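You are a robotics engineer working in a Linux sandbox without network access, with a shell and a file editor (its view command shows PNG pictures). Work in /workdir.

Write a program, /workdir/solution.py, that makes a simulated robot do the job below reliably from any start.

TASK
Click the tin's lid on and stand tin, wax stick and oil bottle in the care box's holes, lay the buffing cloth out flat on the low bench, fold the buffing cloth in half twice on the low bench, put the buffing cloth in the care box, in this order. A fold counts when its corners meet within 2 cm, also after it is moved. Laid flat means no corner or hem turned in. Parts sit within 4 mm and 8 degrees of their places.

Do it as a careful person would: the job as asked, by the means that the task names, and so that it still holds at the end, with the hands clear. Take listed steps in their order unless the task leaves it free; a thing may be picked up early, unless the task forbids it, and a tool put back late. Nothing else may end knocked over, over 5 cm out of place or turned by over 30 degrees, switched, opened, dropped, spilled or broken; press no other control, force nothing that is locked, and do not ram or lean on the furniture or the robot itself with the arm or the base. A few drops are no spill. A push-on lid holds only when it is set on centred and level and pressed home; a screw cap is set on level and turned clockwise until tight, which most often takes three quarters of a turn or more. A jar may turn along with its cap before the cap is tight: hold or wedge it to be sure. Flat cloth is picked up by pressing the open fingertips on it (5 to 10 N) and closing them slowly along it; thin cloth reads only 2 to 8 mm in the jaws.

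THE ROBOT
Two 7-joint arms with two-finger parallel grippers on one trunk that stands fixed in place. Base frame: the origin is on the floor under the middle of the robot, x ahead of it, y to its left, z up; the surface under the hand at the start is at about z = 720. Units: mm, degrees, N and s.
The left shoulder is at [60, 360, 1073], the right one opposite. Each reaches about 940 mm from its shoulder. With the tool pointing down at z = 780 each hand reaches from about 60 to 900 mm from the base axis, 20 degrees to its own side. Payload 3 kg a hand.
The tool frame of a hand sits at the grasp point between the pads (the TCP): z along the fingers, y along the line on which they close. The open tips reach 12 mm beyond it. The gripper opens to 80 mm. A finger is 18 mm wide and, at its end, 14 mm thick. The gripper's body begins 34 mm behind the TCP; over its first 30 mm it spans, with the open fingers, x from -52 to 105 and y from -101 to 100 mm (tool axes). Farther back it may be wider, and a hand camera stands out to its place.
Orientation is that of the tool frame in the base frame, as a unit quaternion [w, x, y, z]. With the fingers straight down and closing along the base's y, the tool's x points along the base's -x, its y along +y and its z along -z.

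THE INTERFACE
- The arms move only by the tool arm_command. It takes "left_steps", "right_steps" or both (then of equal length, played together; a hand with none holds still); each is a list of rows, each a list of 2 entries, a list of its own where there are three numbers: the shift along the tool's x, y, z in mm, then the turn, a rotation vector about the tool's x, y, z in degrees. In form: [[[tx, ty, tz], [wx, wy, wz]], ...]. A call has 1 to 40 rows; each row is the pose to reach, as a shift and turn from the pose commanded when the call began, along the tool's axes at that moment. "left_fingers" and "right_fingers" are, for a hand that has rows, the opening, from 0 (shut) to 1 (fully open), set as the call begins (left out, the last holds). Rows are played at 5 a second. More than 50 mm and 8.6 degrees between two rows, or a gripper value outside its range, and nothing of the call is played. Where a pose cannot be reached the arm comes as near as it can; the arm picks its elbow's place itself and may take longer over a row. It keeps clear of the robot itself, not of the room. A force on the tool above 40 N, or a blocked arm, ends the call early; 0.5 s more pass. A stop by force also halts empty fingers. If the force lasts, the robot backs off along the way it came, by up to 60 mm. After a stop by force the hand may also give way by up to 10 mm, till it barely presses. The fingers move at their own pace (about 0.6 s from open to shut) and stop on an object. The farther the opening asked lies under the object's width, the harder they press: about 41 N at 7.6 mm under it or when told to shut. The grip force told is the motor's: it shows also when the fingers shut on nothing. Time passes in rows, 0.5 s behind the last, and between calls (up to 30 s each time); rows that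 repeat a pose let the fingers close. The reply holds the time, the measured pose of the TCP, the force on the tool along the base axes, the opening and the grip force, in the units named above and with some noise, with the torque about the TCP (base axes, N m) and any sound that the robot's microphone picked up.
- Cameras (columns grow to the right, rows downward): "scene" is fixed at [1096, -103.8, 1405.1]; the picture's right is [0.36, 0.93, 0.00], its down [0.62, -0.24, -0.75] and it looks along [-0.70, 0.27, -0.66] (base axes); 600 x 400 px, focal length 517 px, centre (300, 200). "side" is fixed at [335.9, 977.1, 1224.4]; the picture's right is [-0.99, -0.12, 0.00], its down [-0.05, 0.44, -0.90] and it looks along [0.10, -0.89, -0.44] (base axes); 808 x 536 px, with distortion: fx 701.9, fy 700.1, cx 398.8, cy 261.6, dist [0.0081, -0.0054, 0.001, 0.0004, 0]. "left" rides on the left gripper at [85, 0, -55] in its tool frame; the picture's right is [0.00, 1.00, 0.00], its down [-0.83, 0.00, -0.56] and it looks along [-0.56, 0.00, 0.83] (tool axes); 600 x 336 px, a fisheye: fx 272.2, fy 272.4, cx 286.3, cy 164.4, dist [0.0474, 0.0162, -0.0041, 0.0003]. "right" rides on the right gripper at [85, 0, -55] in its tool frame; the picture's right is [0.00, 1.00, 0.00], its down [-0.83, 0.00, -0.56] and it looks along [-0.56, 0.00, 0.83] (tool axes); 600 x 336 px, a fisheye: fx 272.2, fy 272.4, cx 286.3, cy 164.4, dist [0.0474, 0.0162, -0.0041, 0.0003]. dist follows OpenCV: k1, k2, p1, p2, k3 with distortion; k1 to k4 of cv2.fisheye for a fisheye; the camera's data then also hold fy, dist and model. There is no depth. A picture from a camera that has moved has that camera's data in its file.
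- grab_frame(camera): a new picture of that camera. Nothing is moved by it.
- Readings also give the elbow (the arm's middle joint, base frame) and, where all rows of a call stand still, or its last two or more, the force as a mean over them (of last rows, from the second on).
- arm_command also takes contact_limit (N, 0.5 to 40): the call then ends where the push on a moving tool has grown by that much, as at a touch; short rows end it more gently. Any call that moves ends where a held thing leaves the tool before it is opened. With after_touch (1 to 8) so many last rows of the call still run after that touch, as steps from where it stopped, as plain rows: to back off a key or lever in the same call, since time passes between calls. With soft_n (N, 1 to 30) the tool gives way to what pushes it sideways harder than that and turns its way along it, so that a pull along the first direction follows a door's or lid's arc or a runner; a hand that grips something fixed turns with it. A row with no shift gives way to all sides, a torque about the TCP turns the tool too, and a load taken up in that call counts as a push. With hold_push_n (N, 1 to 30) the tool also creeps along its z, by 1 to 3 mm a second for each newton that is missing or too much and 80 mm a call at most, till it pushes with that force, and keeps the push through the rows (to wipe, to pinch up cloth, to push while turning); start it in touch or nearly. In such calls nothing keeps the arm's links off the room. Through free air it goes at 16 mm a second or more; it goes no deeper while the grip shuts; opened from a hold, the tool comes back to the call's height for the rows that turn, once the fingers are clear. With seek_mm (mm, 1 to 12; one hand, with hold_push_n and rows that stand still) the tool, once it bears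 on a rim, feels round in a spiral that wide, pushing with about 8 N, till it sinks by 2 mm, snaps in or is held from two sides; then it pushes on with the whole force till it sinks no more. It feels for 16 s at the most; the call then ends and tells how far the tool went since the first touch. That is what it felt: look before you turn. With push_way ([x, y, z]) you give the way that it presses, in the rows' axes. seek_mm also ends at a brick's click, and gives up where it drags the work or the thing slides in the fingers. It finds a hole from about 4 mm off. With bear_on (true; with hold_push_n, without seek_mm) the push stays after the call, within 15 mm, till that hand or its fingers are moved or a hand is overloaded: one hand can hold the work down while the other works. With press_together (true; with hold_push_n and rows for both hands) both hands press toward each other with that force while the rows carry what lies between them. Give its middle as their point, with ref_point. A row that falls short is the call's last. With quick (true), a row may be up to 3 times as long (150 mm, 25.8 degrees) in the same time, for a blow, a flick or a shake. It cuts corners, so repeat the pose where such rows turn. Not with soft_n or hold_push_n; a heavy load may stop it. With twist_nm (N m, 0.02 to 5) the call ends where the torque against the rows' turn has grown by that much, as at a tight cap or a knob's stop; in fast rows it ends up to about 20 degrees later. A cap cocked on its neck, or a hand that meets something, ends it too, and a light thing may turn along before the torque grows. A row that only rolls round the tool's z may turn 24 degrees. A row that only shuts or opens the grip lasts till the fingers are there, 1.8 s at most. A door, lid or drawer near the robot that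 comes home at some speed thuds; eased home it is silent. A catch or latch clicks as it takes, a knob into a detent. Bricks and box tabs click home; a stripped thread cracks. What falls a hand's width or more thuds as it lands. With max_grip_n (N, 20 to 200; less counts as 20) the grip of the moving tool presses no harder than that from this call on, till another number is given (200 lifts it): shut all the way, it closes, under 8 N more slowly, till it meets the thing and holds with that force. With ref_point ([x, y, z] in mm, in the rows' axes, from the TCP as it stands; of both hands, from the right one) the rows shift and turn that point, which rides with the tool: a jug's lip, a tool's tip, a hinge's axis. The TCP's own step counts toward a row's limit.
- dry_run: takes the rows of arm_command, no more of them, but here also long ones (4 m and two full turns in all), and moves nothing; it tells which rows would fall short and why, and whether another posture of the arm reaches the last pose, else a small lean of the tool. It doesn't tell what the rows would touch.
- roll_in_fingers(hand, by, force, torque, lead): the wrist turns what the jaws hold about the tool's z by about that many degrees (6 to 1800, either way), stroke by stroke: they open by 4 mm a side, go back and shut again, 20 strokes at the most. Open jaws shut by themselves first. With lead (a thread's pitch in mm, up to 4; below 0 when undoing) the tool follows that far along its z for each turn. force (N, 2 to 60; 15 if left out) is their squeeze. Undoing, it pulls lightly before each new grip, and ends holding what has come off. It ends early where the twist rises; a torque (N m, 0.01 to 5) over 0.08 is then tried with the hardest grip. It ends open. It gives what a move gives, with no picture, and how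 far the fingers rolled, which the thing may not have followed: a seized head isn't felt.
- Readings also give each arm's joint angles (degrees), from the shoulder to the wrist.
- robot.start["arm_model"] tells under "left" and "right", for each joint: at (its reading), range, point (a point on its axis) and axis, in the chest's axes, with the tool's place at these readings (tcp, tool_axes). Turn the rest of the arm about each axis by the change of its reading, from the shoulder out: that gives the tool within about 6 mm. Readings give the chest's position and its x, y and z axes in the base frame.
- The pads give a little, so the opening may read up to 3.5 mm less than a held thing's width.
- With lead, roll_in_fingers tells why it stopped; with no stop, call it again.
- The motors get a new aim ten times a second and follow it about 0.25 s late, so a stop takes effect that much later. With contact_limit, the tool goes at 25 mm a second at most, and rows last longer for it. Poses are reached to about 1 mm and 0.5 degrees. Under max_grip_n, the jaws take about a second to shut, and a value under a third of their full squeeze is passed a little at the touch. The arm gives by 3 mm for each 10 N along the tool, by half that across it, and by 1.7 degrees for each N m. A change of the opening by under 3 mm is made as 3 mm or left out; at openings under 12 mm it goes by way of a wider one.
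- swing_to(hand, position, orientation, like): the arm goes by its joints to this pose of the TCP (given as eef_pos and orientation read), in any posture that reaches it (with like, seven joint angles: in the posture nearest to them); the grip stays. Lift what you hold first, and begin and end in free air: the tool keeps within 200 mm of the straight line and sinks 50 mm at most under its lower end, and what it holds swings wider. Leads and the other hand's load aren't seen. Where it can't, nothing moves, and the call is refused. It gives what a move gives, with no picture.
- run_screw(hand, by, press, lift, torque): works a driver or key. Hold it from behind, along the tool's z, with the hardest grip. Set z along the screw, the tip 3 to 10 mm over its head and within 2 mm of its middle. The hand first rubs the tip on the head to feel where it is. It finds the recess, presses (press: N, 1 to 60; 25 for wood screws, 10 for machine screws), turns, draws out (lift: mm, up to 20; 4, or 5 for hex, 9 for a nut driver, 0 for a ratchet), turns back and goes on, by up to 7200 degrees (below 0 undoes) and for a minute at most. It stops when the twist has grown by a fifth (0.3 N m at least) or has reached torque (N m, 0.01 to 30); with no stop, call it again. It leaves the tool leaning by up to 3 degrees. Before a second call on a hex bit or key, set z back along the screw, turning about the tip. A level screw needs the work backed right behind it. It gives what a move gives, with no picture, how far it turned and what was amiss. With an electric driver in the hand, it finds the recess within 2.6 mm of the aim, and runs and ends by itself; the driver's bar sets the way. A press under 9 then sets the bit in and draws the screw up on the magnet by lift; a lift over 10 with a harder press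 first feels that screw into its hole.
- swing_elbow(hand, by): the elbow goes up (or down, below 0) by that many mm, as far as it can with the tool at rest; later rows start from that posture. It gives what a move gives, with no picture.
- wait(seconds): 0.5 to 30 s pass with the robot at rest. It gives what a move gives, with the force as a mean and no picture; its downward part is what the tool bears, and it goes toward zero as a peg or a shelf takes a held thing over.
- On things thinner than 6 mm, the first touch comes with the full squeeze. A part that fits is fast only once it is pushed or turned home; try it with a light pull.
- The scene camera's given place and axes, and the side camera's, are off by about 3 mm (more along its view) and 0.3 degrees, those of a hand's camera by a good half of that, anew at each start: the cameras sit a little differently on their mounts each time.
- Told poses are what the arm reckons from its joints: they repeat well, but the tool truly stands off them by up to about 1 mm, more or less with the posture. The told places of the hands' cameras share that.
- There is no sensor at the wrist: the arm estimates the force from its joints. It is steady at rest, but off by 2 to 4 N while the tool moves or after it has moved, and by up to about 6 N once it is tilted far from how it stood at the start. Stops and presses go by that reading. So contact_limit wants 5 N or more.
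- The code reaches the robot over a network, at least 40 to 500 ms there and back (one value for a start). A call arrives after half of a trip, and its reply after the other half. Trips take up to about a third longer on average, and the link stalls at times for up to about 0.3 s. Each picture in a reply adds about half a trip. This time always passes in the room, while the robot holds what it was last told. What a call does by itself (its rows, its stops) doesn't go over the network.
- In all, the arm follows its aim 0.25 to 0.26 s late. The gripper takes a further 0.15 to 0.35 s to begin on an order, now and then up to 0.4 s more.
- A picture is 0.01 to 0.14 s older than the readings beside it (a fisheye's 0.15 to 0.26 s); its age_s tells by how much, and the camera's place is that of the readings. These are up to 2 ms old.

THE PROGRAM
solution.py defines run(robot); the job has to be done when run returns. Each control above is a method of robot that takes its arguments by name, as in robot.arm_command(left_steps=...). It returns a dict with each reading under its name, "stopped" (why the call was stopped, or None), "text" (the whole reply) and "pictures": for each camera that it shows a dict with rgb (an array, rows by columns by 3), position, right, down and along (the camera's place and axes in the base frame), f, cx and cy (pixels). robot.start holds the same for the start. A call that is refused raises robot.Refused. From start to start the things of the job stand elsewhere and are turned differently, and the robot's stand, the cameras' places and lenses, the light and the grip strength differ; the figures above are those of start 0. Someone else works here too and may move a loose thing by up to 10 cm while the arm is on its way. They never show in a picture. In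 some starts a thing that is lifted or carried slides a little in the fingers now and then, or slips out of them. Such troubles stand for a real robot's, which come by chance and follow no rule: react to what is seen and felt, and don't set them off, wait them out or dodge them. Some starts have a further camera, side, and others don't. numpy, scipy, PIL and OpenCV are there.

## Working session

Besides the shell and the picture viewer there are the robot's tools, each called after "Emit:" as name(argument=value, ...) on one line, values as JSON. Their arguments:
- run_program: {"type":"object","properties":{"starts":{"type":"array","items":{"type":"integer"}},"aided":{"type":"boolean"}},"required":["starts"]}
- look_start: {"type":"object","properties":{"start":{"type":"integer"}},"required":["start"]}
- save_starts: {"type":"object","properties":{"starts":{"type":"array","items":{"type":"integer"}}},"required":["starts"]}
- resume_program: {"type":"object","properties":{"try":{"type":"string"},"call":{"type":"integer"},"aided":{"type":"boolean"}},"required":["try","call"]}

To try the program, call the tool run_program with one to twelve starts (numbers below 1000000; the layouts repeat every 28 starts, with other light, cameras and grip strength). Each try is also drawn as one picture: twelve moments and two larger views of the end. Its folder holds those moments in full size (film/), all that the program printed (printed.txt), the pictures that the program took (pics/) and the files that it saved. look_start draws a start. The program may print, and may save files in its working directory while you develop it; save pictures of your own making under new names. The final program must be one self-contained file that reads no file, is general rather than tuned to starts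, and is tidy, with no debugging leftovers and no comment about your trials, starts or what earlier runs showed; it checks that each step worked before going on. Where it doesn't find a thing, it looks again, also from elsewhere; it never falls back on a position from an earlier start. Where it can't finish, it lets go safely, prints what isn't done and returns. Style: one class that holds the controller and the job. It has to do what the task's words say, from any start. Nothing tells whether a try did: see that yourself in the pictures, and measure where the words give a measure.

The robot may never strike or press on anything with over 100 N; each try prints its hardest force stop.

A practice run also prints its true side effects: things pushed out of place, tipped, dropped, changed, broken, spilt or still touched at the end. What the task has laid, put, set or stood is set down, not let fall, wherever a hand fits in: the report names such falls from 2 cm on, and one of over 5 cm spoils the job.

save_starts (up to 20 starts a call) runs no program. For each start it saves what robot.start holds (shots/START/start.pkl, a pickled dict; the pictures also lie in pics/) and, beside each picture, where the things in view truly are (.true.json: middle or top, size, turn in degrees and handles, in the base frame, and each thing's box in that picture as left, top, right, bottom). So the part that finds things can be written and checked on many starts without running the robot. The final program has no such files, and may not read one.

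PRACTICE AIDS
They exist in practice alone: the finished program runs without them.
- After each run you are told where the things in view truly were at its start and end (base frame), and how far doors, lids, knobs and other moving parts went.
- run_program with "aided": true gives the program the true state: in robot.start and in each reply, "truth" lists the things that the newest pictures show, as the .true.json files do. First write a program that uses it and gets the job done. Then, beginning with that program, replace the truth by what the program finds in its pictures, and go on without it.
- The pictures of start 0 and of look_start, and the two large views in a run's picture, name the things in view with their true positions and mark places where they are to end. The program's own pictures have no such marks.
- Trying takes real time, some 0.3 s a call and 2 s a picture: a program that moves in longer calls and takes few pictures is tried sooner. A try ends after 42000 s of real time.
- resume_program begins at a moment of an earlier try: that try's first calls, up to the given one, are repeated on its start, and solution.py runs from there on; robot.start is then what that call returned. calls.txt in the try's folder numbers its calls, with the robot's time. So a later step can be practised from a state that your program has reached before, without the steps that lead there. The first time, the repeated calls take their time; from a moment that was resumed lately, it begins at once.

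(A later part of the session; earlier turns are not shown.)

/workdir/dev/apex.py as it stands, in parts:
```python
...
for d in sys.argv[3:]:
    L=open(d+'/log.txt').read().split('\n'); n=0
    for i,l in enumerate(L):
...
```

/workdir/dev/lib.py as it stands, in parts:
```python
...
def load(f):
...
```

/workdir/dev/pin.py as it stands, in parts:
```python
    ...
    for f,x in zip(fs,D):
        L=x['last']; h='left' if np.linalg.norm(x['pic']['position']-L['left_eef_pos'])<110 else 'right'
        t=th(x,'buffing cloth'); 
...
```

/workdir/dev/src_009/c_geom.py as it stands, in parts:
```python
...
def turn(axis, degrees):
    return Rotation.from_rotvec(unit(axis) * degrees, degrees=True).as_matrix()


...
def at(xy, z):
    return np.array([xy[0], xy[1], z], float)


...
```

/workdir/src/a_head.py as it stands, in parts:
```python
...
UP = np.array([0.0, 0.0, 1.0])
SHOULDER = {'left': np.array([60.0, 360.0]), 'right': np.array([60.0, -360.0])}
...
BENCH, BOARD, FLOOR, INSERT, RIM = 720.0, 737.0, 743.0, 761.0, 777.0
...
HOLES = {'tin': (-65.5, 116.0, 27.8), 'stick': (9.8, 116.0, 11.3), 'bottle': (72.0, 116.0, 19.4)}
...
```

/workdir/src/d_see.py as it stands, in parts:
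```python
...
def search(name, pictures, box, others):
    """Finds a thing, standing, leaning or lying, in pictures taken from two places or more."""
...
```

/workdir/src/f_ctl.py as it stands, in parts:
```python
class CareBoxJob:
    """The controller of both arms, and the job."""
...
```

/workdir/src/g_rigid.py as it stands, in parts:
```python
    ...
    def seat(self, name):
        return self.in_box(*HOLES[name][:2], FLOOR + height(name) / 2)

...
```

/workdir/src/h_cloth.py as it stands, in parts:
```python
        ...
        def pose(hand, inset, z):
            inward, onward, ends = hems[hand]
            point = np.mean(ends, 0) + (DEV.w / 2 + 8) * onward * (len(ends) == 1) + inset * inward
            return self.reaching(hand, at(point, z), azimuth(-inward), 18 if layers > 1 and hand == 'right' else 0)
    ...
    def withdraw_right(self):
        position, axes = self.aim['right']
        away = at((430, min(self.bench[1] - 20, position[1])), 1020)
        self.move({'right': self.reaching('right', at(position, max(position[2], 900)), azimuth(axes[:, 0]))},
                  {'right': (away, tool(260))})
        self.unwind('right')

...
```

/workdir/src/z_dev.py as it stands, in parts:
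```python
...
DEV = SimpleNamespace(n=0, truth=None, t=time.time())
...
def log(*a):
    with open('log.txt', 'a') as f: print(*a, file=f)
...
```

View /workdir/dev/m.png

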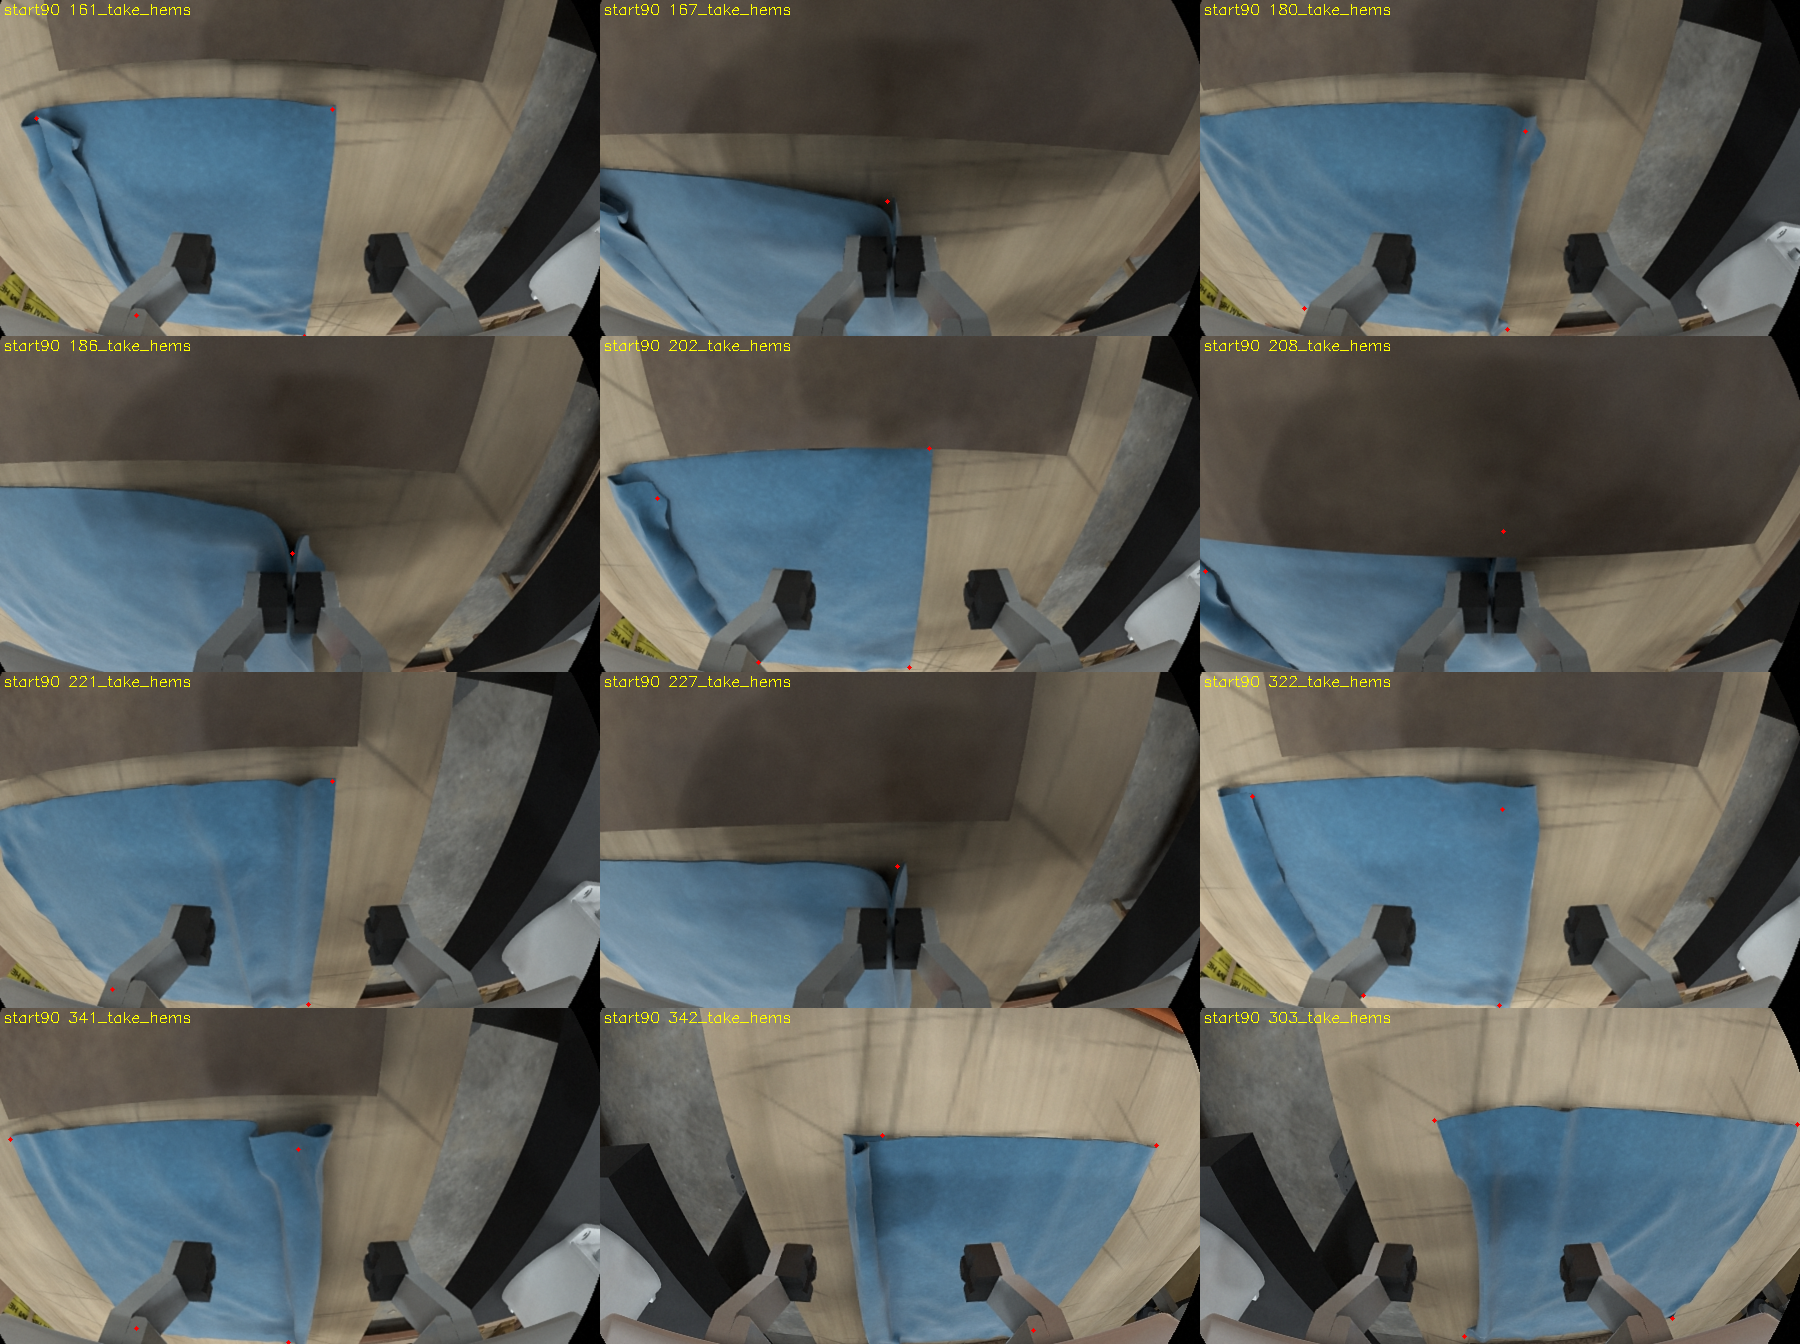

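```bash
cd /workdir
cat > dev/state.py <<'E'
"""Writes dev/known.py: what the program knew in earlier tries, for resumed experiments."""
import re,sys,glob,pickle,numpy as np
K={}
for d in sorted(glob.glob('/workdir/runs/*_start*')):
    if int(d.split('/')[-1][:3])<11: continue
    try: L=open(d+'/log.txt').read()
    except OSError: continue
    b=re.findall(r'^box \[(.*?)\] (\S+) camera \[(.*?)\]',L,re.M)
    if not b: continue
    white={}
    for f in sorted(glob.glob(d+'/p*.pkl')):
        x=pickle.load(open(f,'rb')); h='left' if np.linalg.norm(np.array(x['pic']['position'])-x['last']['left_eef_pos'])<115 else 'right'
        white[h]=np.round(x['white'],4).tolist()
        if len(white)==2: break
    K[int(d.split('start')[1])]=dict(box=[float(v) for v in b[-1][0].split()],yaw=float(b[-1][1]),cam=np.sum([[float(v) for v in e[2].split()] for e in b],0).round(2).tolist(),white=white)
open('/workdir/dev/known.py','w').write('\nKNOWN = '+repr(K)+'''
def resumed(robot):
    import os, re
    s = int(re.search(r'start(\\d+)', os.getcwd()).group(1)); k = KNOWN[s]
    job = CareBoxJob.__new__(CareBoxJob)
    job.robot, job.reading = robot, robot.start
    if 'left_eef_pos' not in robot.start: job.reading = robot.wait(seconds=0.5)
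    job.aim = {h: job.pose(h) for h in SHOULDER}
    job.white = {h: np.array(k['white'].get(h, k['white']['left']), np.float32) for h in SHOULDER}
    job.camera_error = {'left': np.array(k['cam']), 'right': np.zeros(2)}
    job.box = SimpleNamespace(middle=np.array(k['box']), axes=turn(UP, k['yaw'])); job.bench = at(job.box.middle, BENCH)
    job.things = {n: SimpleNamespace(middle=job.seat(n), axes=job.box.axes) for n in HOLES}
    job.load, job.sounds, job.lid_on = None, '', True
    DEV.cloth = 1
    return job, s
''')
print(list(K))
E
python dev/state.py; head -5 runs/011_start90/calls.txt; sed -n '174,180p' runs/011_start90/calls.txt; for s in 85 86 87 89 90 91 92 93; do grep -B6 "sheet area" runs/011_start$s/log.txt | grep -E "rt=|sheet" | grep -B1 sheet | grep -v '^--' | awk -v s=$s '{if($1=="sheet") printf "%s | ", $3; else printf "%s:%s %s ", s,$1,$4}'; echo; done; grep -n "take_next_corner" runs/011_start87/log.txt | head -3
```

```text
[84, 85, 86, 87, 88, 89, 90, 91, 92, 93, 94, 95]
1 2.4 s swing_to
2 5.5 s arm_command
3 5.8 s grab_frame
4 9.9 s arm_command
5 10.2 s grab_frame
174 333.4 s arm_command
175 336.5 s arm_command
176 336.9 s grab_frame
177 338.9 s arm_command
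178 339.2 s grab_frame
179 343.7 s arm_command
180 344.0 s grab_frame
85:#112 rt=489 0.21 | 85:#155 rt=1119 0.65 | 85:#174 rt=1325 0.89 | 85:#193 rt=1555 0.87 | 85:#215 rt=1806 0.55 | 85:#234 rt=2027 0.91 | 85:#259 rt=2266 0.61 | 85:#278 rt=2448 0.86 | 85:#297 rt=2653 0.74 | 85:#317 rt=2864 0.46 | 85:#336 rt=3185 0.42 | 85:#379 rt=3714 0.70 | 
86:#105 rt=643 0.17 | 86:#148 rt=1235 0.53 | 86:#167 rt=1472 0.91 | 86:#188 rt=1738 0.92 | 86:#207 rt=1919 0.93 | 86:#236 rt=2164 0.93 | 86:#260 rt=2342 0.94 | 86:#282 rt=2536 0.57 | 86:#301 rt=2758 0.95 | 86:#321 rt=2930 0.49 | 86:#340 rt=3260 0.46 | 86:#359 rt=3437 0.49 | 
87:#268 rt=1117 0.28 | 87:#310 rt=1769 0.27 | 87:#352 rt=2332 0.26 | 87:#396 rt=2870 0.26 | 87:#439 rt=3557 0.33 | 87:#482 rt=4112 0.32 | 
89:#102 rt=461 0.19 | 89:#144 rt=1110 0.75 | 89:#173 rt=1451 0.81 | 89:#192 rt=1727 0.94 | 89:#211 rt=1896 0.92 | 89:#240 rt=2129 0.72 | 89:#265 rt=2344 0.83 | 89:#284 rt=2570 0.91 | 89:#303 rt=2793 0.89 | 89:#325 rt=2975 0.76 | 89:#345 rt=3301 0.81 | 89:#364 rt=3486 0.89 | 
90:#115 rt=665 0.24 | 90:#158 rt=1431 0.73 | 90:#177 rt=1656 0.92 | 90:#199 rt=1874 0.80 | 90:#218 rt=2099 0.95 | 90:#237 rt=2286 0.93 | 90:#261 rt=2477 0.95 | 90:#280 rt=2659 0.95 | 90:#299 rt=2841 0.93 | 90:#319 rt=3042 0.77 | 90:#338 rt=3336 0.81 | 90:#359 rt=3536 0.61 | 
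91:#125 rt=699 0.16 | 91:#168 rt=1298 0.75 | 91:#188 rt=1548 0.76 | 91:#207 rt=1816 0.93 | 91:#226 rt=1995 0.90 | 91:#245 rt=2222 0.83 | 91:#269 rt=2437 0.76 | 91:#288 rt=2659 0.66 | 91:#308 rt=2904 0.52 | 91:#328 rt=3252 0.75 | 91:#342 rt=3318 0.75 | 91:#355 rt=3372 0.75 | 
92:#117 rt=502 0.16 | 92:#152 rt=1012 0.23 | 92:#195 rt=1621 0.66 | 92:#214 rt=1808 0.91 | 92:#242 rt=2066 0.89 | 92:#262 rt=2232 0.70 | 92:#289 rt=2431 0.95 | 92:#317 rt=2645 0.92 | 92:#338 rt=2818 0.68 | 92:#357 rt=3123 0.79 | 92:#376 rt=3336 0.68 | 92:#395 rt=3499 0.63 | 
93:#111 rt=571 0.26 | 93:#155 rt=1199 0.64 | 93:#174 rt=1443 0.94 | 93:#193 rt=1699 0.82 | 93:#212 rt=1943 0.70 | 93:#233 rt=2210 0.69 | 93:#258 rt=2518 0.52 | 93:#278 rt=2810 0.40 | 93:#298 rt=3158 0.43 | 93:#318 rt=3472 0.40 | 
325:  #293 picture left take_next_corner 
393:  #335 picture left take_next_corner 
461:  #377 picture left take_next_corner 
```

```bash
cd /workdir && cat > solution.py <<'E'
import time, os
def run(robot):
    print(os.getcwd(), 'begin', time.strftime('%X'), [k for k in robot.start][:40])
    for _ in range(2): robot.wait(seconds=10)
    print('end', time.strftime('%X'))
E
```

```text
(no output)
```

Emit:
resume_program(try="011_start85", call=5, aided=true)

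```text
start 85: the program ran to its end; ended at 30 s after 2 calls; force stops 0; side effects: none; picture: runs/012_start85/film.png
truly, at the start (base frame, mm): polish tin middle [389.0, 168.0, 754.0], turned 79.0 degrees; wax stick middle [545.0, 138.0, 768.0], turned -82.0 degrees; oil bottle middle [600.0, 138.0, 783.0], turned -90.0 degrees; polish lid middle [488.0, 138.0, 743.0], turned -90.0 degrees; buffing cloth middle [569.0, 329.0, 743.0], its own corners [[566.0, 457.0, 725.0], [599.0, 332.0, 721.0], [603.0, 202.0, 721.0], [469.0, 377.0, 721.0]], 22% lying open; low bench top [633.0, 340.0, 720.0], turned -90.0 degrees; care box top [500.0, -119.0, 743.0], turned -90.0 degrees; care box middle [500.0, -80.0, 757.0], turned -90.0 degrees; care kit board middle [500.0, -30.0, 735.0], turned -90.0 degrees
truly, at the end (base frame, mm): polish tin middle [389.0, 168.0, 754.0], turned 79.0 degrees; wax stick middle [545.0, 138.0, 768.0], turned -82.0 degrees; oil bottle middle [600.0, 138.0, 783.0], turned -90.0 degrees; polish lid middle [488.0, 138.0, 743.0], turned -90.0 degrees; buffing cloth middle [569.0, 329.0, 743.0], its own corners [[566.0, 457.0, 725.0], [599.0, 332.0, 721.0], [603.0, 202.0, 721.0], [469.0, 377.0, 721.0]], 22% lying open; low bench top [633.0, 340.0, 720.0], turned -90.0 degrees; care box top [500.0, -119.0, 743.0], turned -90.0 degrees; care box middle [500.0, -80.0, 757.0], turned -90.0 degrees; care kit board middle [500.0, -30.0, 735.0], turned -90.0 degrees
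/workdir/runs/012_start85 begin 19:18:46 ['stopped', 'text', 'clock', 'left_eef_pos', 'left_orientation', 'left_contact_force', 'left_torque', 'left_opening', 'left_grasp_force', 'left_joint angles', 'left_elbow', 'right_eef_pos', 'right_orientation', 'right_contact_force', 'right_torque', 'right_opening', 'right_grasp_force', 'right_joint angles', 'right_elbow', 'chest position', 'chest axes', 'taken', 'truth', 'pictures', 'arm_model']
end 19:19:23
```

Emit:
resume_program(try="011_start89", call=5, aided=true)

```text
start 89: the program ran to its end; ended at 29 s after 2 calls; force stops 0; side effects: none; picture: runs/013_start89/film.png
truly, at the start (base frame, mm): polish tin middle [360.0, 38.0, 754.0], turned -90.0 degrees; wax stick middle [495.0, 38.0, 768.0], turned -82.0 degrees; oil bottle middle [550.0, 38.0, 783.0], turned -90.0 degrees; polish lid middle [438.0, 38.0, 743.0], turned -90.0 degrees; buffing cloth middle [526.0, 285.0, 745.0], its own corners [[498.0, 404.0, 721.0], [531.0, 267.0, 721.0], [600.0, 194.0, 723.0], [431.0, 279.0, 721.0]], 19% lying open; low bench top [582.0, 240.0, 720.0], turned -90.0 degrees; care box top [450.0, -219.0, 743.0], turned -90.0 degrees; care box middle [450.0, -180.0, 757.0], turned -90.0 degrees; care kit board middle [450.0, -130.0, 735.0], turned -90.0 degrees
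truly, at the end (base frame, mm): polish tin middle [360.0, 38.0, 754.0], turned -90.0 degrees; wax stick middle [495.0, 38.0, 768.0], turned -82.0 degrees; oil bottle middle [550.0, 38.0, 783.0], turned -90.0 degrees; polish lid middle [438.0, 38.0, 743.0], turned -90.0 degrees; buffing cloth middle [526.0, 285.0, 745.0], its own corners [[498.0, 404.0, 721.0], [531.0, 267.0, 721.0], [600.0, 194.0, 723.0], [431.0, 279.0, 721.0]], 19% lying open; low bench top [582.0, 240.0, 720.0], turned -90.0 degrees; care box top [450.0, -219.0, 743.0], turned -90.0 degrees; care box middle [450.0, -180.0, 757.0], turned -90.0 degrees; care kit board middle [450.0, -130.0, 735.0], turned -90.0 degrees
/workdir/runs/013_start89 begin 19:20:43 ['stopped', 'text', 'clock', 'left_eef_pos', 'left_orientation', 'left_contact_force', 'left_torque', 'left_opening', 'left_grasp_force', 'left_joint angles', 'left_elbow', 'right_eef_pos', 'right_orientation', 'right_contact_force', 'right_torque', 'right_opening', 'right_grasp_force', 'right_joint angles', 'right_elbow', 'chest position', 'chest axes', 'taken', 'truth', 'pictures', 'arm_model']
end 19:21:15
```

```bash
cd /workdir; grep -h "passed its limit" runs/011_start*/log.txt | grep -v ERROR | awk '{k=""; for(i=5;i<=NF;i++){if($i=="at")break; k=k" "$i}; match($0,/stopped in row [0-9]+ \([a-z]+/); h=substr($0,RSTART,RLENGTH); if(($2=="l"&&h~/left/)||($2=="r"&&h~/right/)) print k,h}' | sort | uniq -c; grep -B4 -m1 "ERROR stopped in row 4" runs/011_start91/log.txt | cut -c1-150; echo; grep -E "^box|box check|ERROR|lid |insert|seek" runs/011_start84/log.txt | grep -v picture | head -40 | cut -c1-150; echo; grep -E "^box|box check|ERROR|   lid |insert|seek|confirm|survey" runs/011_start86/log.txt | grep -v picture| head -40 | cut -c1-150
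```

```text
     46  n=2 hold_p stopped in row 1 (left
      2  n=2 hold_p stopped in row 2 (left
      3  n=4 stopped in row 4 (right
      5  n=5 hold_p stopped in row 5 (left
      2  n=7 hold_p stopped in row 3 (left
     12  n=7 hold_p stopped in row 4 (left
     10  n=7 hold_p stopped in row 5 (left
      1  n=7 hold_p stopped in row 6 (left
     11  n=7 hold_p stopped in row 7 (left
     cloth [[491, 108, 744], [461, 455, 721], [670, 478, 726], [691, 193, 733]] top 756.0 open 0.72
    corner [462. 455.] angle 92 [1.1 4.5]
  #333 r t=630.6 rt=3271 n=4  at [519. 138. 751.] err [ 0.6  2.1 10.6] 0.2 F [ 0. -1.  2.] op 50.2 J [28, 52, 22, 93, -27, 40, -30] stopped in row 4 (
  #333 l t=630.6 rt=3271 n=4  at [494. 444. 747.] err [-2.1  1.   7. ] 0.4 F [-1. -0. -0.] op 49.9 J [-6, 26, -3, 145, 8, 9, -103] stopped in row 4 (r
ERROR stopped in row 4 (right hand): the force on the tool passed its limit at 40 N (the readings are from after the stop); the commanded pose is now 

box [501.7 -80.    0. ] 0.4 camera [-2.  -2.1] contrast 0.66
    survey lid [488.2 137.9 746.6] tilt 0 az -80 match 0.89 err [ 0.2 -0.1  3.6] true tilt 0
    confirm lid [488.9 136.9 743. ] tilt 0 az -82 match 1.00 err [ 0.9 -1.1  0. ] true tilt 0
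ERROR the fingers met something on the way to the lid
box [501.9 -80.1   0. ] 0.4 camera [-0.1  0.1] contrast 0.66
    survey lid [462.7 120.5 746.5] tilt 0 az -16 match 0.88 err [-0.3 -0.5  3.5] true tilt 0
    confirm lid [462.8 120.2 743. ] tilt 0 az -4 match 0.99 err [-0.2 -0.8  0. ] true tilt 0
   lid touch [-0.1  0.4  1.3]
   lid pressed [ 2.6 -0.9 -0.5] snap
    box check [ 3.1 -0.1  0. ] contrast 0.18
ERROR the box has been moved
box [501.4 -80.4   0. ] 0.4 camera [-0.1  0.5] contrast 0.72
    box check [10.1 -0.1  0. ] contrast 0.35
ERROR the box has been moved
box [501.4 -80.4   0. ] 0.4 camera [-0.1  0.1] contrast 0.70
    box check [10.2 -0.4  0. ] contrast 0.27
ERROR the box has been moved
box [501.  -80.4   0. ] 0.2 camera [0.  0.1] contrast 0.71
    box check [-1.  -0.4  0. ] contrast 0.53
   insert tin [-0.1 -0.3  0. ]
ERROR stopped in row 8 (left hand): the held thing left the tool; the commanded pose is now the measured one
box [502.  -80.2   0. ] 0.5 camera [ 0.1 -1.1] contrast 0.65
    box check [1.9 0.1 0. ] contrast 0.62
   insert stick [ 0.3 -0.5 -0.2]
    box check [-2.6  0.4  0. ] contrast 0.39
   insert bottle [ 0.9 -0.2  0. ]
box [501.4 -79.9   0. ] 0.4 camera [0.4 0.3] contrast 0.56
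ERROR no neighbouring corner came out
ERROR no neighbouring corner came out
ERROR the cloth is no longer in its place
ERROR the cloth is no longer in its place
ERROR the cloth is no longer in its place

box [499.3  20.5   0. ] -0.1 camera [-0.5  1.3] contrast 0.82
    survey lid [487.5 237.9 742.9] tilt 0 az 3 match 0.87 err [-0.5 -0.1 -0.1] true tilt 0
    survey bottle [600.2 237.9 783.8] tilt 0 az 102 match 0.12 err [ 0.2 -0.1  0.8] true tilt 0
    survey open tin [385.7 305.8 747.3] tilt 34 az 88 match 0.49 err [-1.3  0.8  0.3] true tilt 33
    survey stick [545.1 237.6 768.4] tilt 0 az 8 match 0.18 err [ 0.1 -0.4  0.4] true tilt 0
    survey open tin [386.2 305.5 746.3] tilt 34 az 89 match 0.54 err [-0.8  0.5 -0.7] true tilt 33
    confirm open tin [386.3 301.9 746.3] tilt 34 az 89 match 0.60 err [-0.7 -3.1 -0.7] true tilt 33
    survey open tin [716.4 171.6 734.9] tilt 0 az -160 match 0.46 err [ 0.4 -0.4 -2.1] true tilt 0
    confirm lid [487.7 238.4 743. ] tilt 0 az -0 match 0.94 err [-0.3  0.4  0. ] true tilt 0
    confirm open tin [715.7 171.4 737. ] tilt 0 az -147 match 0.41 err [-0.3 -0.6  0. ] true tilt 0
   lid touch [0.4 0.3 4.6]
  #67 l t=119.1 rt=337 n=3 hold_p,seek_m at [716. 171. 766.] err [ 0.  -0.6 -0.6] 0.6 F [-0.  0.  9.] op 53.5 J [21, 48, -6, 93, 7, 38, -48]  {'the le
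   lid seek [ 0.4 -0.3  4. ]
   lid pressed [ 0.4 -0.3  4. ] 
    confirm open tin [713.4 172.9 737. ] tilt 0 az -155 match 0.40 err [-0.6 -0.1  0. ] true tilt 0
   lid touch [ 0.4 -0.1  9.9]
  #73 l t=129.8 rt=376 n=3 hold_p,seek_m at [713. 173. 766.] err [ 0.  -2.  -5.8] 0.5 F [-2.  0.  2.] op 53.5 J [20, 48, -5, 94, 6, 38, -48] stopped i
   lid seek [ 0.4 -2.1  4.1]
   lid pressed [ 0.4 -2.1  4.1] 
    confirm open tin [712.1 172.9 737. ] tilt 0 az -156 match 0.46 err [ 0.1 -0.1  0. ] true tilt 0
   lid touch [ 0.1 -0.2 11.6]
  #79 l t=153.1 rt=483 n=3 hold_p,seek_m at [713. 170. 768.] err [-0.6 -0.9 -5.2] 1.1 F [ 3. -0.  8.] op 53.1 J [19, 48, -3, 94, 4, 38, -47]  {'the le
   lid seek [-0.5 -1.1  6.4]
   lid pressed [-0.5 -1.1  6.4] 
ERROR the lid did not click
box [440.5  21.    0. ] -0.4 camera [-0.1  0.5] contrast 0.38
box [499.4  20.5   0. ] -0.1 camera [0.  0.1] contrast 0.82
```

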